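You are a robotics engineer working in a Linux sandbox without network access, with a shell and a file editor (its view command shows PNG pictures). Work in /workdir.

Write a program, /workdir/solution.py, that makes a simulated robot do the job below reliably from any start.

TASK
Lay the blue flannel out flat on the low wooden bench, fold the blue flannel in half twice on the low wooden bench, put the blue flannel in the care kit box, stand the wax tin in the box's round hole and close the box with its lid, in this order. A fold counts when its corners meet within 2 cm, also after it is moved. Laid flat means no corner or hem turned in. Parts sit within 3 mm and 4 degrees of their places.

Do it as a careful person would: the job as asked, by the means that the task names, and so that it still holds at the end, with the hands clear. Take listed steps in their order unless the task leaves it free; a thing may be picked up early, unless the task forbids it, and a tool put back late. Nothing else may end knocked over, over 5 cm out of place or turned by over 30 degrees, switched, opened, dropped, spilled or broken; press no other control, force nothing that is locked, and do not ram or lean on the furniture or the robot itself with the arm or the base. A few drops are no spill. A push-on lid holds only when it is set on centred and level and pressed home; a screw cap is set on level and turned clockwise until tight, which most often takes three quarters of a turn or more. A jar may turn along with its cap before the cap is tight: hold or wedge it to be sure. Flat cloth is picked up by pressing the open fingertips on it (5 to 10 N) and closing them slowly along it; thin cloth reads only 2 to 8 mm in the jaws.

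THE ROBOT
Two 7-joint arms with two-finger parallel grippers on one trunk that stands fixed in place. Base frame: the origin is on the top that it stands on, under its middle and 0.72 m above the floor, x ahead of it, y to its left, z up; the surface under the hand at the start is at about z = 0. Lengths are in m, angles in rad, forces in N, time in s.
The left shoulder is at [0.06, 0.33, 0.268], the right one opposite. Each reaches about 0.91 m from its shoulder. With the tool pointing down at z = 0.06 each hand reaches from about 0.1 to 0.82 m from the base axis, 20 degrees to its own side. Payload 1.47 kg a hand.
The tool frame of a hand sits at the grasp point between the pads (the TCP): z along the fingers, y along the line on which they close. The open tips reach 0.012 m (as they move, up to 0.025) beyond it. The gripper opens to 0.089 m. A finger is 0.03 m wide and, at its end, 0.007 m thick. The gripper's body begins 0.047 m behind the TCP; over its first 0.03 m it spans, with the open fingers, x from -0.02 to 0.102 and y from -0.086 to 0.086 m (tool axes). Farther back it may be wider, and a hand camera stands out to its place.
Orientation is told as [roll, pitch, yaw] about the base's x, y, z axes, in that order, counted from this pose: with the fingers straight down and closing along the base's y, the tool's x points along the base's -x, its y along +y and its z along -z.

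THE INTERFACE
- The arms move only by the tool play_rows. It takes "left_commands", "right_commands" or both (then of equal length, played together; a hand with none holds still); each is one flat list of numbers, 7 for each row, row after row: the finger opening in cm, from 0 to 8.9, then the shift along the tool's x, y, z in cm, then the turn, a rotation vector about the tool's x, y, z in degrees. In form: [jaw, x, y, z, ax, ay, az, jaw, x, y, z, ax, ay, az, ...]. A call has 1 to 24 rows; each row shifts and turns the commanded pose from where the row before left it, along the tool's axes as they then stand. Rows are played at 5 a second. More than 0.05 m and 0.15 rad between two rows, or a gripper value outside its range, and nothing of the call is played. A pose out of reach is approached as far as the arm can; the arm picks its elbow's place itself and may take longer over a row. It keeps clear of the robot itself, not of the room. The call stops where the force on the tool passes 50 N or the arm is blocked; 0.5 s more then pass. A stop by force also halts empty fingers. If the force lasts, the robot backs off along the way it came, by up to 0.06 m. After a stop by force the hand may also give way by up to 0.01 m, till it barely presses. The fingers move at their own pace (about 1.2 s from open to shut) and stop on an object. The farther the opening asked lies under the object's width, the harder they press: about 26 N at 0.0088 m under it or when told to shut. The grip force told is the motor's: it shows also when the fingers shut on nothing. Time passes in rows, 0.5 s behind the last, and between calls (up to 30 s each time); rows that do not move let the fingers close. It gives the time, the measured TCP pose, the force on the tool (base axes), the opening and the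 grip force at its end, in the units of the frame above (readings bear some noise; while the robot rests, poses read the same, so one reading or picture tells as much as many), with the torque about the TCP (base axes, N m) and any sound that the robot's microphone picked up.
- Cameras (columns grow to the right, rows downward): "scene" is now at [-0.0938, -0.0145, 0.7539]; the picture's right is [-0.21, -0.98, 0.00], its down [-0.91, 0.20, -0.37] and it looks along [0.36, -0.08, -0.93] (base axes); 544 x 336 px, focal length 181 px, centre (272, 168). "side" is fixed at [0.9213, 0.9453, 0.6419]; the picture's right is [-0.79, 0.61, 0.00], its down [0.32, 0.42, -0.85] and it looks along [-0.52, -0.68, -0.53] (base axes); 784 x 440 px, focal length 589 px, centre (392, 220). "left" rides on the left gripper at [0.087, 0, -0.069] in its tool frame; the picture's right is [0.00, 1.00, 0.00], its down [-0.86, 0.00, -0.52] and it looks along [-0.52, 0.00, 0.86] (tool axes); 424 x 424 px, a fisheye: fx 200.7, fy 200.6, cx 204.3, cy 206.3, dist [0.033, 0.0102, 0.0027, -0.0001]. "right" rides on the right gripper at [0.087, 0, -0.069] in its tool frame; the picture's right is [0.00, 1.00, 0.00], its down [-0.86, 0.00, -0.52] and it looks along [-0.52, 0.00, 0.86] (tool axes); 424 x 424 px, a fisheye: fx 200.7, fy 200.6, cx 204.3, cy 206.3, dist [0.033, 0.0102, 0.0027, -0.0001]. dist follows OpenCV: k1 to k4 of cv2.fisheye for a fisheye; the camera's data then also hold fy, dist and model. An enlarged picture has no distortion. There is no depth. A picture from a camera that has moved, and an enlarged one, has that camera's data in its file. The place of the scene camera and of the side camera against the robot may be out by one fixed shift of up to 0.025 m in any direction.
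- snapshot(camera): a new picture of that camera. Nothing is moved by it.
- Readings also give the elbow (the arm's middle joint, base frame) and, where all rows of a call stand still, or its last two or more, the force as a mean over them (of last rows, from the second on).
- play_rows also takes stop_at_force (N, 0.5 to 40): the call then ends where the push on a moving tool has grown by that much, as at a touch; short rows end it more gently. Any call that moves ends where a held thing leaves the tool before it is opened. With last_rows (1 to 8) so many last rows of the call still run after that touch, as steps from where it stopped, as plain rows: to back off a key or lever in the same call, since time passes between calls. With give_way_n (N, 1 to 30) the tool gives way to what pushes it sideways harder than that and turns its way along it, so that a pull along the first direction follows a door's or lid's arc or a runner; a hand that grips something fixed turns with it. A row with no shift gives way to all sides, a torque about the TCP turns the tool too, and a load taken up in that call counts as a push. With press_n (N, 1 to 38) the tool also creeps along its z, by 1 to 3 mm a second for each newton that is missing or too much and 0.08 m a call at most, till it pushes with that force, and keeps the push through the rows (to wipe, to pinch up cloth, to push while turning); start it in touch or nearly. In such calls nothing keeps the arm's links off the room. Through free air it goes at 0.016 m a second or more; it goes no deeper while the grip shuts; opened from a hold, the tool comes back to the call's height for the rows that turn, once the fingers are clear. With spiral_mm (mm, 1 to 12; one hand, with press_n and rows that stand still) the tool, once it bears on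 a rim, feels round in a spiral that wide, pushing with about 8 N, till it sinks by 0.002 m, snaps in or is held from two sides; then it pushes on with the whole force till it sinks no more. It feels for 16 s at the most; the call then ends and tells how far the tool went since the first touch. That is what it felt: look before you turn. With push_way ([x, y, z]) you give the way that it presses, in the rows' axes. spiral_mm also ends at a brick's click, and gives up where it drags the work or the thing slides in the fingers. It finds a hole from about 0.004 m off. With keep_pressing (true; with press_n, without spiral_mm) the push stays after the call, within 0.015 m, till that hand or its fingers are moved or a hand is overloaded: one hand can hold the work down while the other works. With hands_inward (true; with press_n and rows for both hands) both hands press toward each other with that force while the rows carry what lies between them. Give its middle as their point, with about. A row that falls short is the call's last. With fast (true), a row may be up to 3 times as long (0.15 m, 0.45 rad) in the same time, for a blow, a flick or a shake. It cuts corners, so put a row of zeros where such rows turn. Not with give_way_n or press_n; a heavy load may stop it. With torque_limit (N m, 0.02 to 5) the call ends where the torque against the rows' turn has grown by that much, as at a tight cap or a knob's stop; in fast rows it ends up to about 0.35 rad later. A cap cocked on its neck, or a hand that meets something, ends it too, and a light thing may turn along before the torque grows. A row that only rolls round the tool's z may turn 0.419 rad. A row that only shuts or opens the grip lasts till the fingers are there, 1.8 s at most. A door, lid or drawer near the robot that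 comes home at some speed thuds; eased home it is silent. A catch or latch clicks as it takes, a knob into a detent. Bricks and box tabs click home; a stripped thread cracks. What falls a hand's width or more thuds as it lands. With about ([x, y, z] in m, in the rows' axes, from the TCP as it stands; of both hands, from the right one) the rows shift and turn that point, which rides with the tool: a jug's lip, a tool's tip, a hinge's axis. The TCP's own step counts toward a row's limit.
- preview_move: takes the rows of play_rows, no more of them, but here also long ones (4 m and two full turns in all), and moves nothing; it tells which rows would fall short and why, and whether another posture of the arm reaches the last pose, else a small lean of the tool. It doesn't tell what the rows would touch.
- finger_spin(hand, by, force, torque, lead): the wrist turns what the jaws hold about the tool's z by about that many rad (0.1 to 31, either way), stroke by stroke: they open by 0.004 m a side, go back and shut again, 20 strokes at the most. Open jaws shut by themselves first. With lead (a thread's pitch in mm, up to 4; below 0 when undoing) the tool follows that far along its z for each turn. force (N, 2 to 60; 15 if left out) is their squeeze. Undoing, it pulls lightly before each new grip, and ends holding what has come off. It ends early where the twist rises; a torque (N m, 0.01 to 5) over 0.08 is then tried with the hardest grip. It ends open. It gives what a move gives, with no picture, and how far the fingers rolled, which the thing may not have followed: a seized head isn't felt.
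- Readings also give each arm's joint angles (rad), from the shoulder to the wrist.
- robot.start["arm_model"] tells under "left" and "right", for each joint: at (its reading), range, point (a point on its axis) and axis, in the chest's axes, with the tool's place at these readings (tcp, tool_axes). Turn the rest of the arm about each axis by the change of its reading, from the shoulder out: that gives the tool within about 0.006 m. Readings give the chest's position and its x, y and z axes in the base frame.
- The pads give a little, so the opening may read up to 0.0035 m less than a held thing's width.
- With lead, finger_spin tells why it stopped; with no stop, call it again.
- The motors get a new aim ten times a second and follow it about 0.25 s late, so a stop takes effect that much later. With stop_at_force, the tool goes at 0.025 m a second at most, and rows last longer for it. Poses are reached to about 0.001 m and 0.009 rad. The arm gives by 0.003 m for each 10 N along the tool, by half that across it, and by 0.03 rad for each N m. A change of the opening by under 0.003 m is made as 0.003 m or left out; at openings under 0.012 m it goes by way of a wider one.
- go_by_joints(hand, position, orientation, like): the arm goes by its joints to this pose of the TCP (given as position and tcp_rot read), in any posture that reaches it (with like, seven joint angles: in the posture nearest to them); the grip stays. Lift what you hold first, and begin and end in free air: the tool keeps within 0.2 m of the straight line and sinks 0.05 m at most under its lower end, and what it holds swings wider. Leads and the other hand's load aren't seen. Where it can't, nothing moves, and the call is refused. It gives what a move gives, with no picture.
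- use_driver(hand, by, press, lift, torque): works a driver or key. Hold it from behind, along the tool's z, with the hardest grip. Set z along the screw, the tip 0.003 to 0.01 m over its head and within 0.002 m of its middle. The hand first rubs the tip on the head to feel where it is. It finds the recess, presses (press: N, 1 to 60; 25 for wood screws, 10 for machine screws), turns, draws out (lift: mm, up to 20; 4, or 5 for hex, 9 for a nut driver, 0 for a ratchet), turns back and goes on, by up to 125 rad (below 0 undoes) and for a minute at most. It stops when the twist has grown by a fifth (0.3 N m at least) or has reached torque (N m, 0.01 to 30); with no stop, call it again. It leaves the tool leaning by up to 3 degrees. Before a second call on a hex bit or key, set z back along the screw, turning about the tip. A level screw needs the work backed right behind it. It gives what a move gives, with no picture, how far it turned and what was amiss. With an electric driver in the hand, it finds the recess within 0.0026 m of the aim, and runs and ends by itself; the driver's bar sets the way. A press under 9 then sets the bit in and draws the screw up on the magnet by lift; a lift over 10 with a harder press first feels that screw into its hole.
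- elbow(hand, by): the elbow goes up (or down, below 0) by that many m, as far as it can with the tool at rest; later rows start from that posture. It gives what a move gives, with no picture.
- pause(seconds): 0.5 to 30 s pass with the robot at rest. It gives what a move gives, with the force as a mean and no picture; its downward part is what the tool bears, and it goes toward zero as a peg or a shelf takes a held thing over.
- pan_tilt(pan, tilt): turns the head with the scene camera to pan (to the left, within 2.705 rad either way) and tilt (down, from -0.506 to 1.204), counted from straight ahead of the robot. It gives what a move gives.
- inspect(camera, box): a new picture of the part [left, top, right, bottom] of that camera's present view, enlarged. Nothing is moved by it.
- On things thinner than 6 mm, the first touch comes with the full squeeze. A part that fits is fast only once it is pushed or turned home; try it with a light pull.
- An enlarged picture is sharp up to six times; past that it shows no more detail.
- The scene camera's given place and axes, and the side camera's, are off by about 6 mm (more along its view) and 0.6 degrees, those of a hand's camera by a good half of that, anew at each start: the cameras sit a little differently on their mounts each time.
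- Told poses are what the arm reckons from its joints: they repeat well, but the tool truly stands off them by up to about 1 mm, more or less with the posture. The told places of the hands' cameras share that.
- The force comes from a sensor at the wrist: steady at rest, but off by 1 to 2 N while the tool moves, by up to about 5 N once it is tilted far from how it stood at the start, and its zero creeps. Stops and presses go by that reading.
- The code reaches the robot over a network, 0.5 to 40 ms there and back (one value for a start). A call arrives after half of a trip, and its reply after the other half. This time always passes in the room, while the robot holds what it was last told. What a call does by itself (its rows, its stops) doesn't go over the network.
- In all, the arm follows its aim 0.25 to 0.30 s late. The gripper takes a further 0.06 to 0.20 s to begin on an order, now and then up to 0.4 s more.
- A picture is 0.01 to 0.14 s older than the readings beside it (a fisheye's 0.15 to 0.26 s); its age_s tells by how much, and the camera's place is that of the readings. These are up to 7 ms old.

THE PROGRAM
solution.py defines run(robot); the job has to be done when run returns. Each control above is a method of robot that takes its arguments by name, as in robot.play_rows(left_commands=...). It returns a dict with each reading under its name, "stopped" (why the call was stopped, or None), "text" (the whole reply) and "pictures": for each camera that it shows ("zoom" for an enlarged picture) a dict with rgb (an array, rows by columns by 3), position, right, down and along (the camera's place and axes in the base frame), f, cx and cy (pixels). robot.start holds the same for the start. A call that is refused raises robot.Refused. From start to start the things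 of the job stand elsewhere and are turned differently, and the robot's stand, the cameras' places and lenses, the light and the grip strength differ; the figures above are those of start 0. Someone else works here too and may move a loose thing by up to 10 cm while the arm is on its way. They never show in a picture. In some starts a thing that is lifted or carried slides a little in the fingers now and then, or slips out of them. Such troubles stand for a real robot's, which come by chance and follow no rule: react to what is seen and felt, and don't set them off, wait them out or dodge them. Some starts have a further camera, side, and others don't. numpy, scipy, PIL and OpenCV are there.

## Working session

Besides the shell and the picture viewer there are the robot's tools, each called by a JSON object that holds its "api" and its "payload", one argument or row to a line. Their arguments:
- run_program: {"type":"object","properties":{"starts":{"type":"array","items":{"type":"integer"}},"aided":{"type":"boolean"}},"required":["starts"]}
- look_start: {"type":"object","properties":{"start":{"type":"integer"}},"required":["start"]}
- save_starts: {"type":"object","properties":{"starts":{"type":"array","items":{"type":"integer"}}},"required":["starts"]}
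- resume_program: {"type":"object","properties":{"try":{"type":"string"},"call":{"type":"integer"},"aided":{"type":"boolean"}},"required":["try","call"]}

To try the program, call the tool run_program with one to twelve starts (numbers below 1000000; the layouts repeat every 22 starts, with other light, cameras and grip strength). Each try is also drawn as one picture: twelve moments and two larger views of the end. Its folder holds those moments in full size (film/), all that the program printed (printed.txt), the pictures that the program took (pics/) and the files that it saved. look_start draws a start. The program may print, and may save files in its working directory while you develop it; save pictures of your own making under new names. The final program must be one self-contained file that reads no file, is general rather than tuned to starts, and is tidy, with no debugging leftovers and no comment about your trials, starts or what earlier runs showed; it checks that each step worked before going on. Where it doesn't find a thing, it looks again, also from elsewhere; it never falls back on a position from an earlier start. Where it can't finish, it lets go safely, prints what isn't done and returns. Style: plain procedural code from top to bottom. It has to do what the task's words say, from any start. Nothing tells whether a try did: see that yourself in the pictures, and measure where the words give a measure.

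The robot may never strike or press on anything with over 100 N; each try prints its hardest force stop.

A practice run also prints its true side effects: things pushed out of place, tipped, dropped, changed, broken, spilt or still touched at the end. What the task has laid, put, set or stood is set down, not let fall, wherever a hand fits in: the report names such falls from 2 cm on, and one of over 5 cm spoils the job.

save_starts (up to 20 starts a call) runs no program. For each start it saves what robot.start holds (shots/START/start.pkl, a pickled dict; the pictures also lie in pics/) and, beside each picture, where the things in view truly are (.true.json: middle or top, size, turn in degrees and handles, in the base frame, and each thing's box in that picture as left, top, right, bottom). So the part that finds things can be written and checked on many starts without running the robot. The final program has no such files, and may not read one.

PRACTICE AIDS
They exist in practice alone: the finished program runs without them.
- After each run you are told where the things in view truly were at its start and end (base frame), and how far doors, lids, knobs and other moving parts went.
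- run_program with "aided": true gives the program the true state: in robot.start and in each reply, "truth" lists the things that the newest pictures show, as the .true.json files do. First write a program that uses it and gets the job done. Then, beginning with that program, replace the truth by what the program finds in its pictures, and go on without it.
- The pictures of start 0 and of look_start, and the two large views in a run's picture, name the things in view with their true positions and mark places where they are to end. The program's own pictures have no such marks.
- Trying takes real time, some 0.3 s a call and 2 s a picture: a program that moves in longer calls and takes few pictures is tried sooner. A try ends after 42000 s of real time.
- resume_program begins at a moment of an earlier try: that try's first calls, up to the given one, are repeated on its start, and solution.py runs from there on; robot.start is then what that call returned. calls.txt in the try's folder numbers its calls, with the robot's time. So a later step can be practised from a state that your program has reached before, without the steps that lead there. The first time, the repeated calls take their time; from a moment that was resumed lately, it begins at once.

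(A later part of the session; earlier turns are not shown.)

```bash
cd /workdir && cat src/clothact.py
```

```text
# ---------------------------------------------------------------- gripping the flannel

def come_down(grips):
    """From above onto the flannel, ready to stop at anything hard."""
    must(move({hand: changed(grip, z=0.05) for hand, grip in grips.items()}, jaw_step=0.02))
    if move(grips, step=0.01, stop_at_force=12):
        must(move(grips, step=0.005, stop_at_force=12))


def squeeze(tracks, press):
    """Presses the open fingertips on the cloth and shuts them along it."""
    if play({hand: track[:1] * 2 + track for hand, track in tracks.items()}, press_n=press):
        play({hand: [changed(measured(hand), jaw=min(p[6], width(hand))) for p in track] for hand, track in tracks.items()}, press_n=press)
    for _ in range(2):
        if min(ROBOT[hand + "_grasp_force"] for hand in tracks) < 15:
            call("pause", seconds=0.6)
    note_bite(tracks)


def with_opening(p, jaw):
    """The pose with another opening and the fingertips as high as before: wide open, the fingers reach less far."""
    return np.r_[p[:3] + tool_axes(p)[:, 2] * np.interp(jaw, (0.04, 0.06, 0.075, OPEN), (0, 0.004, 0.008, 0.013)), p[3:6], jaw]


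def levelled(grips, press):
    """Presses the open fingertips on the cloth; returns the grips rolled so that both fingers of each hand bear alike."""
    free = {hand: np.array(ROBOT[hand + "_torque"]) for hand in grips}
    for _ in range(2):
        play({hand: [with_opening(grip, grip[6])] * 4 for hand, grip in grips.items()}, press_n=press)
        twist = {hand: (ROBOT[hand + "_torque"] - free[hand])[:2] @ heading(grip[3]) for hand, grip in grips.items()}
        log("twist", twist)
        grips = {hand: tipped(grip, -left_of(heading(grip[3])), 0.04 * twist[hand]) for hand, grip in grips.items()}
    return grips


def gather(grips, press=7):
    """Pushes the flannel up into a ridge between the fingertips."""
    come_down({hand: with_opening(grip, grip[6]) for hand, grip in grips.items()})
    rows = round(max(grip[6] for grip in grips.values()) / 0.01)
    squeeze({hand: [with_opening(grip, jaw) for jaw in (*np.linspace(grip[6], 0.013, rows), 0)] for hand, grip in levelled(grips, 7).items()}, press)


def scoop(hand, grip, inward):
    """One finger pushes the edge of the layers up against the other, which holds them down and gives way a little, so that
    the top layer doesn't bunch."""
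    jaws = np.r_[np.arange(grip[6], 0.0125, -0.005), 0, 0]
    shares = np.minimum((grip[6] - jaws) / (grip[6] - 0.007), 1)
    come_down({hand: grip})
    squeeze({hand: [changed(grip, xy=grip[:2] + inward * share * ((grip[6] - 0.007) / 2 + V["draw"]), jaw=jaw) for jaw, share in zip(jaws, shares)]}, 8)


def let_go(hands, opening=0.04, press=3):
    """Opens the fingers while they press, which flattens what they held, and draws the hands up."""
    jaws = [0, 0, 0, *np.linspace(0.0133, opening, round(opening / 0.013))]
    play({hand: [with_opening(measured(hand), jaw) for jaw in jaws] for hand in hands}, press_n=press)
    up = {hand: [changed(measured(hand), z=0.035, jaw=opening), leaned(hand, changed(measured(hand), z=0.1, jaw=opening, toward=(0, 0)))] for hand in hands}
    if move(up, step=[0.015, 0.04]):
        must(move(up, step=[0.015, 0.04]))


def free_hands():
    """Sets down whatever the hands hold, opens them and raises them, away from the other arm's shoulder."""
    for hand in sorted(HANDS, key=lambda hand: np.linalg.norm(measured(hand)[:2] - SHOULDER[other(hand)])):
        if holds(hand) and not holds(other(hand)):
            move({hand: changed(measured(hand), z=0.007)}, step=0.02, stop_at_force=5)
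        if JAW[hand] == 0:
            move({hand: changed(measured(hand), jaw=width(hand) + 0.025)}, rest=2)
        p = measured(hand)
        out = p[:2] - SHOULDER[other(hand)]
        if p[2] < 0.09 or np.linalg.norm(out) < 0.22:
            clear = changed(p, xy=p[:2] + unit(out) * max(0.26 - np.linalg.norm(out), 0), z=max(p[2], 0.12), toward=(0, 0))
            move({hand: leaned(hand, clear)}, step=0.02, stop_at_force=20)


# ---------------------------------------------------------------- laying the flannel flat
# A corner has its point, its two hems, and a side: which of them leads to the corner that the other hand takes.

def carried(p, pivot, to, turn):
    """A pose after the flannel has been turned about the pivot and brought with it to another place."""
    return np.r_[to + spun(p[:2] - pivot, turn), p[2], p[3] + turn, spun(p[4:6], turn), p[6]]


def carried_corner(corner, to):
    """A gripped corner as it lies when the hand has gone on to another pose."""
    grip, turn = corner["grip"], to[3] - corner["grip"][3]
    return dict(corner, grip=to, point=to[:2] + spun(corner["point"] - grip[:2], turn), hems=spun(corner["hems"], turn))


def with_grip(corner, misses):
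    """The corner with a grip across a hem, the outer finger just off the cloth and the inner one clear of folds. After a
    miss it is the other hem, after more the bite is wider."""
    side, wider = corner["side"], 0.01 * min(misses // 2, 2)
    side ^= int(corner["runs"][1 - side] < min(40, corner["runs"][side])) ^ misses % 2
    hem = corner["hems"][side]
    return dict(corner, grip=pose(corner["point"] + 0.009 * hem + (0.015 + wider / 2) * left_of(hem) * (1 - 2 * side), 0.007, angle_of(hem), 0.04 + wider))


def dragged(hand, corner, anchor):
    """The hand's pose when it has dragged a gripped corner away from the anchor."""
    end = drag_end(hand, anchor, corner["grip"][:2])
    return pose(end, 0.02, corner["grip"][3] + wrap(angle_of(anchor - end) - angle_of(corner["hems"].sum(0))), 0)


def spread_plan(corners, first, held):
    """The paths of both hands till the flannel lies at the work place, or None. The first hand brings its corner to held
    before the other takes its own."""
    trailing = 1 - 2 * corners["right"]["side"]
    centre, along = work_place(trailing)
    back = trailing * left_of(along)
    line = centre - back * (SIDE / 2 - 0.012)
    taken = {**corners, first: carried_corner(corners[first], held)}
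    across = unit(taken["left"]["grip"][:2] - taken["right"]["grip"][:2])
    paths = {}
    for hand, sign in zip(HANDS, (1, -1)):
        grip, hem = taken[hand]["grip"], taken[hand]["hems"][taken[hand]["side"]]
        yaw = grip[3] + wrap(angle_of(-sign * across) - angle_of(hem)) + wrap(angle_of(along) - angle_of(across))
        taking = [corners[hand]["grip"], held, held] if hand == first else [changed(grip, z=ABSENT), changed(grip, z=0.1), grip]
        paths[hand] = taking + [changed(grip, xy=grip[:2] - 0.008 * sign * across, z=0.12, jaw=0),
                                pose(line + 0.36 * back + 0.115 * sign * along, 0.275, yaw, 0), pose(line + 0.135 * sign * along, 0.01, yaw, 0)]
    paths = best_turns(paths)
    return paths and {"paths": paths, "centre": centre, "along": along, "back": back, "line": line}


def tease(corners):
    """Presses shut fingertips on the very tips of corners and draws them out of the heap, clear of its pleats."""
    paths = {}
    for hand, corner in corners.items():
        out, straighter = -unit(corner["hems"].sum(0)), int(np.argmax(corner["runs"]))
        way = spun(-corner["hems"][straighter], 0.8 - 1.6 * straighter)
        choices = [free_stretch(hand, corner["point"] - 0.005 * out, spun(way, turn), V["tease"] - 0.02 * abs(turn), -5, 0.015) for turn in (0, 0.4, -0.4, 0.8, -0.8, 1.2, -1.2)]
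        paths[hand] = max(choices, key=lambda path: np.linalg.norm(path[2] - path[1]) if path else -1)
        STAT.append("tease %s%s(%d,%d):%.0f" % (hand[0], corner_name(corner["point"]), *corner["runs"], 1000 * np.linalg.norm(paths[hand][2] - paths[hand][1]) if paths[hand] else -1))
    if len(paths) > 1 and all(paths.values()):
        before, after = (np.linalg.norm((paths["left"][k] - paths["right"][k])[:2]) for k in (1, 2))
        share = np.clip((0.272 - before) / max(after - before, 0.001), 0.4, 1)
        STAT.append("share%.2f" % share)
        paths = {hand: [*path[:2], path[1] + share * (path[2] - path[1])] for hand, path in paths.items()}
    if not stroke(paths, 5) and len(paths) > 1:
        STAT.append("singly")
        for hand, path in paths.items():
            stroke({hand: path}, 5)


def take_corner(hand, corner, misses):
    """Tells whether the fingers got a sound bite. They don't shut on more than one layer: that would tangle the flannel."""
    grip = corner["grip"]
    travel({hand: changed(grip, z=0.1)})
    come_down({hand: grip})
    play({hand: [grip] * 4}, press_n=7)
    STAT.append("(%d,%d)z%.1f" % (*corner["runs"], 1000 * measured(hand)[2]))
    if measured(hand)[2] > V["thick"] + 0.0005 * misses:
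        must(move({hand: leaned(hand, changed(grip, z=0.1, toward=(0, 0)))}))
        tease({hand: corner})
        return False
    squeeze({hand: list(np.linspace(changed(grip, z=measured(hand)[2]), changed(grip, z=measured(hand)[2], jaw=0), 5))}, 7)
    if 0.0017 < width(hand) < 0.012:
        return True
    let_go([hand], grip[6])
    return False


def first_corner(view, misses):
    """Chooses two neighbouring corners. Returns the hand that takes the surer one, the corners, the plan, and whether the
    second has to be looked for again once the first has been pulled."""
    found, outline = corners_around("left", view["outline"])
    lid_gaps = point_gaps(outline, footprint("lid"))
    under_lid = lid_gaps.min() < 0.012
    for doubt, a, b in neighbours(found, outline)[:8]:
        for corners in sorted(({"left": a, "right": b}, {"left": b, "right": a}), key=lambda c: -pair_room(c["left"]["point"], c["right"]["point"])):
            corners = {hand: with_grip(corner, misses) for hand, corner in corners.items()}
            room = {hand: min(finger_room(corner["grip"]) - 0.002, reach_room(hand, corner["point"], 0.04) + 0.02) for hand, corner in corners.items()}
            first = min(HANDS, key=lambda hand: corners[hand]["doubt"] + 100 * (room[hand] < 0) + 3.5 * (hand == "right")
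                        + 8 * (under_lid and np.linalg.norm(corners[hand]["point"] - outline[lid_gaps.argmin()]) < 0.12))
            if room[first] < 0 or corners[first]["doubt"] > 4.5:
                continue
            grip, away = corners[first]["grip"], corners[first]["grip"][:2] - corners[other(first)]["grip"][:2]
            if not under_lid and room[other(first)] > 0 and doubt < 6.5 and pair_room(corners["left"]["point"], corners["right"]["point"]) > -0.06:
                for pull in np.maximum(np.array([0.14, 0.18, 0.21, 0.24]) - np.linalg.norm(away), 0):
                    held = changed(grip, xy=grip[:2] + unit(away) * pull, z=0.012, jaw=0)
                    plan = finger_room(held) > 0 and spread_plan(corners, first, held)
                    if plan:
                        note_pair(corners, first, held)
                        return first, corners, plan, pull > 0.045
            tail = lid_gaps.argmin() if under_lid else np.linalg.norm(outline - grip[:2], axis=1).argmax()
            held = dragged(first, corners[first], outline[tail])
            moved = carried_corner(corners[first], held)
            hem = unit(moved["hems"].sum(0) + moved["hems"][moved["side"]])
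            corners[other(first)] = with_grip({"point": moved["point"] + 0.28 * hem, "hems": np.array([-hem, -hem]), "runs": (0, 0), "side": 1 - moved["side"]}, 0)
            plan = spread_plan(corners, first, held)
            log("pair", doubt, first, corners, held, bool(plan))
            if plan:
                note_pair(corners, first, held)
                return first, corners, plan, True
    raise Trouble("no corner can be taken")


def second_corner(first, corner, near, misses):
    """Looks with the free hand for the neighbour of the corner that the first hand holds."""
    hand, choices = other(first), []
    for found, side in product(corners_around(hand, rectangle(near, 0, (0.21, 0.21)))[0], (0, 1)):
        chord = corner["point"] - found["point"]
        misfit = max(np.linalg.norm(chord) - 0.305, 0) * 200 + max(0.23 - np.linalg.norm(chord), 0) * 20 + 2.5 * (1 - found["hems"][side] @ unit(chord))
        choices.append((found["doubt"] + misfit + 10 * min(np.linalg.norm(found["point"] - near), 0.1) + (side == corner["side"]), dict(found, side=side)))
    for (doubt, found), more in product(sorted(choices, key=lambda choice: choice[0]), (0, 1)):
        if doubt < 8 and np.linalg.norm(corner["point"] - found["point"]) > 0.12:
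            corners = {first: dict(corner, side=1 - found["side"]), hand: with_grip(found, misses + more)}
            plan = finger_room(corners[hand]["grip"]) > 0.002 and reach_room(hand, found["point"], 0.04) > -0.02 and spread_plan(corners, first, corner["grip"])
            log("second", doubt, corners[hand], bool(plan))
            if plan:
                note_pair(corners, first, corner["grip"])
                return corners, plan
    raise Trouble("no second corner can be taken")


def trail(hand, end):
    """Lays what hangs from one hand out in a line, from above the anchor to the end."""
    must(move({hand: [leaned(hand, changed(end, xy=hanging_anchor(hand), z=0.3)), end]}, step=0.035))
    AT["flannel"] = (hanging_anchor(hand) + end[:2]) / 2


def hanging_anchor(hand):
    return work_place(-1)[0] + np.array([0.04, -0.17] if hand == "left" else [0.0, 0.19])


def pull_taut(plan):
    """Moves the raised hands apart till the hem between them pulls; returns half their distance."""
    tops, along = {hand: path[4] for hand, path in plan["paths"].items()}, plan["along"]
    middle, pulls = (tops["left"][:2] + tops["right"][:2]) / 2, []
    for half in (0.11, 0.119, 0.126, 0.131, 0.135, 0.138, 0.1405, 0.143, 0.1455):
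        must(move({hand: leaned(hand, changed(tops[hand], xy=middle + sign * along * half)) for hand, sign in zip(HANDS, (1, -1))}))
        pulls.append((np.array(ROBOT["right_wrist_force"]) - ROBOT["left_wrist_force"])[:2] @ along / 2)
        if pulls[-1] > min(pulls[0], 0.3) + 0.6:
            break
    log("span", 2 * half, np.round(pulls, 2))
    STAT.append("span%.0f" % (2000 * half))
    return half - 0.002 * (pulls[-1] > 2)


def lay_out(plan):
    """Lifts the flannel by the two corners held and lays it down, its lower hem grazing the bench so that it trails."""
    paths, along, back = plan["paths"], plan["along"], plan["back"]
    must(move({hand: path[3] for hand, path in paths.items()}, step=0.025))
    if not all(map(holds, HANDS)):
        raise Trouble("a corner slipped out of the fingers")
    half = pull_taut(plan)
    spy("taut", np.r_[plan["line"] + 0.3 * back, 0.15], 0.32)
    must(move({hand: [leaned(hand, changed(paths[hand][5], xy=plan["line"] + back * behind + sign * along * half, z=z))
                      for behind, z in ((0.22, 0.237), (0.03, 0.022), (0, 0.007))] for hand, sign in zip(HANDS, (1, -1))}, step=0.03))
    let_go(HANDS)
    AT["flannel"], AT["hem"], AT["creases"] = plan["centre"], -back, []


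def spread(view, misses, teased):
    """Takes the flannel by two neighbouring corners and lays it out; tells what came of it. Where one slips, the other is kept."""
< truncated lines 256-322 >
...(best_turns(paths) if len(paths) > 1 else {hand: best_turn(hand, path) for hand, path in paths.items()})
    if not paths:
        return False
    travel({hand: leaned(hand, changed(path[0], z=0.08)) for hand, path in paths.items()})
    come_down({hand: path[0] for hand, path in paths.items()})
    must(move({hand: path[1] for hand, path in paths.items()}, step=0.008))
    rows = max(7, int(np.linalg.norm([path[2] - path[1] for path in paths.values()], axis=1).max() / 0.007))
    play({hand: [path[1]] * 3 + list(np.linspace(path[1], path[2], rows)) for hand, path in paths.items()}, press_n=press)
    must(move({hand: [changed(measured(hand), z=0.04), leaned(hand, changed(measured(hand), z=0.1, jaw=0.04))] for hand in paths}))
    return True


def free_stretch(hand, start, way, length, lead=0, height=0.007):
    """Where a stroke comes down to a height, lead millimetres along its way, and the ends of as much of it as there is
    room for; or None."""
    stops = [leaned(hand, pose(start + 0.001 * k * way, 0.005, angle_of(way) + np.pi / 2, 0)) for k in range(min(lead, 0), round(1000 * length) + 1)]
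    stops = stops[:np.cumprod([finger_room(p) > 0.002 and reach_room(hand, p[:2], 0.06) > 0 for p in stops]).sum()]
    return stops and [changed(stops[:max(lead, 0) + 1][-1], z=height), stops[:max(-lead, 0) + 1][-1], stops[-1]]


def smooth(view, done):
    """Strokes the two corners of a hem outward; done holds the ways that the stroked hems faced. First comes the hem that
    the hands held, which stands up in a ridge and is pushed over inward before it is drawn out, then the shortest hem,
    then the opposite one."""
    corners, kind = corners_of(view), len(done) % 3
    lengths, outward = side_lengths(corners), np.array([-left_of(unit(side)) for side in np.roll(corners, -1, 0) - corners])
    for k in np.argsort(lengths if kind == 1 else outward @ (done[-1] if kind else -AT.get("hem", outward[0]))):
        ends, paths = max(corners[[[k, (k + 1) % 4], [(k + 1) % 4, k]]], key=lambda ends: pair_room(*ends)), {}
        for hand, (end, far) in zip(HANDS, (ends, ends[::-1])):
            diagonal, apart = unit(end - corners.mean(0)), unit(end - far)
            if kind:
                paths[hand] = free_stretch(hand, end - 0.012 * diagonal, unit(diagonal + 0.75 * apart), 0.028 + 0.6 * (SIDE - lengths[k]), -30)
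            else:
                paths[hand] = free_stretch(hand, end - 0.016 * apart - 0.001 * (V["lead"] + 3) * outward[k], unit(outward[k] + 0.2 * apart),
                                           0.001 * V["lead"] + 0.012 + SIDE - min(lengths[k - 1], lengths[k - 3]), V["lead"], 0.017)
        if stroke(paths, 4):
            STAT.append("hem%d %.0f " % (kind, 1000 * lengths[k]) + "/".join("%s%s:%.0f" % (h[0], corner_name(e), 1000 * np.linalg.norm(paths[h][2][:2] - paths[h][1][:2])) for h, e in zip(HANDS, ends)))
            return done.append(outward[k])
    raise Trouble("no hem can be stroked")


def skew(view):
    """By how much the diagonal from the first corner is longer than the other."""
    corners = corners_of(view)
    return np.linalg.norm(corners[0] - corners[2]) - np.linalg.norm(corners[1] - corners[3])


def diagonal_turn(view):
    """The direction of the diagonal from the first corner as a doubled angle, so that the other diagonal has the opposite one."""
    corners = corners_of(view)
    return heading(2 * angle_of(corners[0] - corners[2]))


def square_up(view, excess):
    """Stretches the diagonal that is too short: cloth gives on the bias, and the corners of a skewed square don't meet in a fold."""
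    corners, k, pull = corners_of(view), int(excess > 0), abs(excess) / 3.1 + 0.0035
    for inset in (0.045, 0.065, 0.085):
        for ends in sorted(corners[[[k, k + 2], [k + 2, k]]], key=lambda ends: -pair_room(*ends)):
            ways = [unit(end - corners.mean(0)) for end in ends]
            if stroke({hand: free_stretch(hand, end - inset * way, way, pull) for hand, end, way in zip(HANDS, ends, ways)}, 5):
                STAT.append("diag %s%s in%.0f pull%.1f" % (corner_name(ends[0]), corner_name(ends[1]), 1000 * inset, 1000 * pull))
                return
    raise Trouble("the flannel can't be pulled square")


# ---------------------------------------------------------------- folding the flannel

def tipped(p, way, angle):
    """The pose with the wrist tipped along way about the fingertips."""
    return pose_of(p[:3], Rot.from_rotvec(np.r_[left_of(way) * angle, 0]).as_matrix() @ tool_axes(p), p[3], p[6])


def leave_crease(hands, way, ahead, rise, opening):
    """Opens the fingers backward and draws the hands away forward, so that the crease lies down."""
    paths = {}
    for hand in hands:
        p = changed(measured(hand), jaw=0.016)
        closing = tool_axes(p)[:, 1]
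        p[:3] -= 0.004 * closing * np.sign(closing[:2] @ way)
        away = changed(p, xy=p[:2] + ahead * way, z=p[2] + rise, jaw=opening)
        paths[hand] = [p, away, leaned(hand, changed(away, z=0.1, toward=(0, 0)))]
    must(move({hand: path[0] for hand, path in paths.items()}, rest=2))
    must(move({hand: path[1:] for hand, path in paths.items()}, step=[0.008, 0.03]))


def fold(grips, take, thick, tip, bias, outlook, creases):
    """Takes the flannel on the line of the fold, lifts it till both halves hang, and lays them down together with the
    hands tipped forward. The lower half goes round the outside of the bend and needs more length, so the grips lie a bias
    toward the upper. creases: the ways that the creases face which the flannel has already."""
    opening = grips["left"][6]
    hang = (SIDE - opening) / 2
    landing = ((hang + 0.08, hang + 0.029, 0), (hang - 0.01, hang - 0.015, 0.3 * tip), (0.025, 0.019 + thick, tip), (0, 0.008 + thick, tip))
    middle, way, turn = landing_place(grips, landing, outlook)
    grips = {hand: changed(grip, xy=grip[:2] - bias * spun(way, -turn)) for hand, grip in grips.items()}
    pivot, crease, paths = (grips["left"][:2] + grips["right"][:2]) / 2, middle + crease_ahead(grips) * way, {}
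    share = next((share for share in (1, 0.8, 0.6, 0.4, 0.2) if all(
        within_reach(hand, tipped(carried(grip, pivot, crease + 0.035 * way, turn), way, share * landing[-1][2])) for hand, grip in grips.items())), 0)
    STAT.append("way%.0f turn%.0f tip%.2f" % (np.degrees(angle_of(way)), np.degrees(turn), share * landing[-1][2]))
    for hand, grip in grips.items():
        down = [tipped(changed(carried(grip, pivot, crease - behind * way, turn), z=z, jaw=0), way, share * tip) for behind, z, tip in landing]
        top = changed(grip, z=down[0][2], jaw=0)
        path = np.array([top, carried(top, pivot, (pivot + crease - landing[0][0] * way) / 2, turn / 2)] + down)
        paths[hand] = np.vstack([grip, path])
    paths = best_turns(paths)
    if paths is None:
        raise Trouble("the hands have no room to fold")
    log("fold paths", paths, way_gap(paths["left"], paths["right"]))
    travel({hand: changed(path[0], z=0.1) for hand, path in paths.items()})
    for hand, grip in take({hand: path[0] for hand, path in paths.items()}).items():
        paths[hand][:, :2] += spun(grip[:2] - paths[hand][0, :2], paths[hand][:, 3] - grip[3])
    spy("fold pinched", np.r_[pivot, 0.02], 0.17)
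    AT["flannel"], AT["creases"] = middle, [spun(known, turn) for known in creases] + [way]
    must(move({hand: path[1:4] for hand, path in paths.items()}, step=0.025, rest=2))
    note_bite(paths)
    spy("fold top", np.mean([path[3][:3] for path in paths.values()], 0) - [0, 0, 0.08], 0.2)
    must(move({hand: path[4:] for hand, path in paths.items()}, step=0.02))
    spy("fold landed", np.r_[middle, 0.01], 0.18)
    leave_crease(HANDS, way, opening / 2 + 0.013, 0.006, 0.036)


def take_single(grips):
    gather(grips)
    note_gather(grips)
    if not all(0.0015 < width(hand) < 0.008 for hand in HANDS):
        let_go(HANDS, grips["left"][6], 7)
        raise Trouble("the fingers got a poor bite")
    return grips


def take_double(grips, hem_hand):
    """Gathers both layers; a bite that is too thin holds only one, and one that is too thick is wedged and won't hold."""
    inward = unit(grips[other(hem_hand)][:2] - grips[hem_hand][:2])
    for deeper, press in V["bites"]:
        tried = {**grips, hem_hand: changed(grips[hem_hand], xy=grips[hem_hand][:2] + deeper * inward)}
        STAT.append("\n   in%.0f p%.0f" % (1000 * deeper + 3, press))
        gather(tried, press)
        note_gather(tried, hem_hand)
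        if 0.00305 < width(hem_hand) < 0.0075 and width(other(hem_hand)) > 0.0018:
            return tried
        let_go(HANDS, 0.045, 7)
    raise Trouble("the fingers got a poor bite")


def fold_first(view):
    """What a side lacks in length is curled up at the hem that the hands held, so its true middle lies toward that hem."""
    corners = corners_of(view)
    sides = (np.roll(corners, -1, 0) - corners) / side_lengths(corners)[:, None]
    curled = np.clip(SIDE + 0.0015 - side_lengths(corners), 0, 0.01) * (sides @ AT.get("hem", np.zeros(2)))
    mids = (corners + np.roll(corners, -1, 0) + curled[:, None] * sides) / 2
    k = max(range(4), key=lambda k: pair_room(mids[k], mids[k - 2]))
    along, grips = unit(mids[k] - mids[k - 2]), {}
    for hand, mid, sign in zip(HANDS, (mids[k], mids[k - 2]), (1, -1)):
        choices = [pose(mid - sign * inset * along, 0.007, angle_of(along), 0.045) for inset in (0.012, 0.02, 0.028, 0.036)]
        grips[hand] = max(choices, key=lambda grip: min(finger_room(grip), 0.006))
    fold(grips, take_single, 0.0015, 0.35, V["bias1"], lambda middle, way: before_second(middle, way) + V["under"] * np.maximum(way @ AT.get("hem", np.zeros(2)), 0) ** 8, [])


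def edge_toward(view, out, shift=0):
    """The middle of the side of the folded flannel that faces about this way, on its very edge, and the side's normal."""
    corners = corners_of(view)
    sides = np.roll(corners, -1, 0) - corners
    k = cross(out, sides / side_lengths(corners)[:, None]).argmax()
    mid, out = corners[k] + sides[k] / 2 + shift, -left_of(unit(sides[k]))
    d = view["outline"] - mid
    near = (np.abs(cross(out, d)) < 0.02) & (np.abs(d @ out) < 0.04)
    return mid + out * np.median(d[near] @ out), out


def fold_second(view):
    crease, hem = (edge_toward(view, sign * AT["creases"][0])[0] for sign in (1, -1))
    middle, across = (crease + hem) / 2, unit(hem - crease)
    hem_hand = "left" if second_room(middle, across) > second_room(middle, -across) else "right"
    STAT.append("hem %s" % hem_hand[0])
    grips = {hem_hand: pose(hem - 0.003 * across, 0.008, angle_of(-across), 0.045),
             other(hem_hand): pose(crease + 0.017 * across, 0.012, angle_of(across), 0.045, -0.25 * across)}
    fold(grips, lambda grips: take_double(grips, hem_hand), 0.0034, V["tip"], V["bias2"], before_box, AT["creases"][:1])


def into_box(view):
    """Takes the folded flannel by its last crease and draws it low over the box's near wall onto the felt."""
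    crease, out = edge_toward(view, AT["creases"][1])
    aside = -np.sign(left_of(out) @ AT["creases"][0]) * 0.015
    point, (felt, forward) = crease + aside * left_of(out), way_into_box()
    grip = pose(point - 0.011 * out, 0.01, angle_of(out) + np.pi / 2, 0.042, 0.07 * out)
    held = changed(grip, xy=point - (0.02 + V["draw"]) * out, z=0.04, jaw=0, toward=(0, 0))
    yaw = grip[3] + wrap(angle_of(forward) - angle_of(out))
    over = [leaned("left", pose(felt + aside * left_of(forward) + ahead * forward, z, yaw, 0))
            for ahead, z in ((-0.17, 0.035), (-0.135, 0.07), (-0.07, 0.07), (0.01, 0.05), (0.055, 0.016))]
    path = best_turn("left", [grip, held] + over)
    travel({"left": changed(path[0], z=0.1)})
    scoop("left", path[0], -out)
    must(move({"left": path[1]}, step=0.015, rest=2))
    note_bite(["left"])
    spy("scoop lifted", np.r_[point - 0.04 * out, 0.02], 0.12)
    if not holds("left"):
        raise Trouble("the fingers caught nothing")
    AT["flannel"], AT["creases"] = felt, [spun(way, yaw - grip[3]) for way in AT["creases"]]
    must(move({"left": path[2:]}, step=0.02))
    note_bite(["left"])
    spy("box landed", np.r_[felt, 0.03], 0.16)
    leave_crease(["left"], forward, 0.02, 0.025, 0.026)


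def lies_in_box(view):
    return inside(rectangle(way_into_box()[0], AT["box"][2], (0.2, 0.2)), view["outline"]) > -0.003


def pack_flannel():
    """Looks at the flannel and does the next thing that it needs, till it lies in the box, folded twice."""
    folds, expected, failures, spreads, misses, teased, stroked, pulls, grain, upset = -1, -1, 0, 0, 0, 0, [], 0, np.zeros(2), False
    while ROBOT["clock"] < V["limit"] + 30 * expected:
        try:
            if upset:
                free_hands()
                find_things(sweep(0))
            view, upset = see_flannel((0.39, 0.39, 0.33, 0.26)[expected + 1]), False
            shown = folds_shown(view, len(stroked) > 2)
            cloth_stat(shown, view)
            if shown is None or shown > expected or (shown == 0 and len(stroked) < V["strokes"]) or (shown == folds and failures > 3):
                shown = -1
            failures *= shown == folds
            folds, expected = shown, shown + 1
            grain = grain * bool(stroked) + skew(view) * diagonal_turn(view) * (pulls == 0)
            excess = skew(view) + 0.003 * np.sign(grain @ diagonal_turn(view))
            if folds == 0 and abs(excess) > 0.003 + 0.001 * pulls and pulls < 3:
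                pulls, expected = pulls + 1, 0
                square_up(view, excess)
            elif folds == 0:
                spreads = 1
                fold_first(view)
            elif folds == 1:
                spreads, stroked, pulls = 2, [], 0
                fold_second(view)
            elif folds == 2:
                expected = 2
                locate("box")
                if lies_in_box(view):
                    return
                into_box(view)
            elif view["area"] > (0.95 if stroked else 0.8) * SIDE**2 and squarely(view) and len(stroked) < 6 and failures < 2:
                smooth(view, stroked)
            elif spreads > (1 if view["area"] < 0.62 * SIDE**2 else 4) or misses > 4 or point_gaps(view["outline"], footprint("box")).min() < -0.02:
                spreads, misses, teased, stroked, pulls = 0, 0, 0, [], 0
                STAT.append("shake")
                shake_out(view)
            else:
                spreads, stroked, pulls = spreads + 1, [], 0
                outcome, failures = spread(view, misses, teased), 0
                spreads, misses, teased = (spreads, 0, 0) if outcome == "spread" else (spreads - 1, misses + (outcome == "missed"), teased + 1)
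        except Trouble as trouble:
            note_trouble(trouble)
            failures, upset = failures + 1, True
    raise Trouble("the flannel would not lie as it should")
```

```bash
cd /workdir && sed -n 254,324p src/clothact.py
```

```text
def spread(view, misses, teased):
    """Takes the flannel by two neighbouring corners and lays it out; tells what came of it. Where one slips, the other is kept."""
    first, corners, plan, look_again = first_corner(view, misses)
    pleated = {hand: corner for hand, corner in corners.items() if "doubt" in corner and min(corner["runs"]) < (52, 32, 0)[min(teased, 2)]}
    if pleated and view["area"] < 0.9 * SIDE**2:
        tease(pleated)
        return "teased"
    path = plan["paths"][first]
    corner, near = dict(corners[first], grip=path[0]), corners[other(first)]["point"]
    if not take_corner(first, corner, misses):
        return "missed"
    misses = 0
    must(move({first: [changed(p, z=0.012 + 0.018 * look_again, jaw=0) for p in path[:2]] + [path[1]]}, step=0.025))
    for _ in range(4):
        if look_again:
            corners, plan = second_corner(first, carried_corner(corner, measured(first)), near, misses)
        hand, look_again, corner = other(first), True, dict(corner, side=corners[first]["side"])
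        corners = {first: corner, hand: dict(corners[hand], grip=plan["paths"][hand][2])}
        near = corners[hand]["point"]
        if not take_corner(hand, corners[hand], misses):
            misses += 1
            continue
        try:
            lay_out(plan)
            return "spread"
        except Trouble:
            STAT.append("slip")
            if holds("left") == holds("right"):
                raise
        first = "left" if holds("left") else "right"
        corner = corners[first]
        move({other(first): leaned(other(first), changed(measured(other(first)), z=max(measured(other(first))[2], 0.12), jaw=0.04))})
        travel({})
        end = dragged(first, carried_corner(corner, measured(first)), hanging_anchor(first))
        end[3] = within_turn(first, end[:2], end[3])
        trail(first, end)
        near = end[:2] + 0.26 * unit(hanging_anchor(first) - end[:2])
    raise Trouble("the flannel would not spread")


def shake_out(view):
    """Lifts the flannel by its top layer, so that its folds fall open, and lays it down in a line. It is taken near its
    outline, or in the middle if it is drawn out already."""
    depth = cv2.distanceTransform(view["mask"], cv2.DIST_L2, 3)
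    spots = view["points"][depth > min(28, 0.7 * depth.max())][::7, :2]
    gaps = np.array([point_gaps(spots, thing) for thing in things()])
    gaps[0] = np.abs(gaps[0] + WALL / 2)
    room = np.minimum(gaps.min(0) - 0.035, 0.75 - np.linalg.norm(spots - SHOULDER["left"], axis=1))
    outward = np.sign(0.18 - cv2.minEnclosingCircle(view["outline"].astype(np.float32))[1])
    free_corner = view["centre"] - 0.04 * sum(AT.pop("creases", []))
    spot = spots[(outward * np.linalg.norm(spots - view["centre"], axis=1) + 5 * (spots - view["centre"]) @ (free_corner - view["centre"]) + 10 * np.minimum(room, 0)).argmax()]
    grip = best_turn("left", leaned("left", pose(spot, 0.012, angle_of(spot - view["centre"]), 0.045)))
    travel({"left": changed(grip, z=0.1)})
    gather({"left": grip})
    if not holds("left"):
        raise Trouble("the fingers caught nothing")
    must(move({"left": leaned("left", changed(grip, z=0.2, jaw=0))}, step=0.03))
    anchor = hanging_anchor("left")
    end = drag_end("left", anchor, anchor)
    yaw = within_turn("left", end, grip[3])
    must(move({"left": leaned("left", pose((anchor + end) / 2, 0.41, yaw, 0))}, rest=4))
    trail("left", pose(end, 0.008, yaw, 0))
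    let_go(["left"])


def stroke(paths, press):
    """Glides shut fingertips over the flannel, which lays over what stands up, then presses and draws them on. Tells
    whether they had room to."""
    paths = all(paths.values()) and (best_turns(paths) if len(paths) > 1 else {hand: best_turn(hand, path) for hand, path in paths.items()})
    if not paths:
        return False
```

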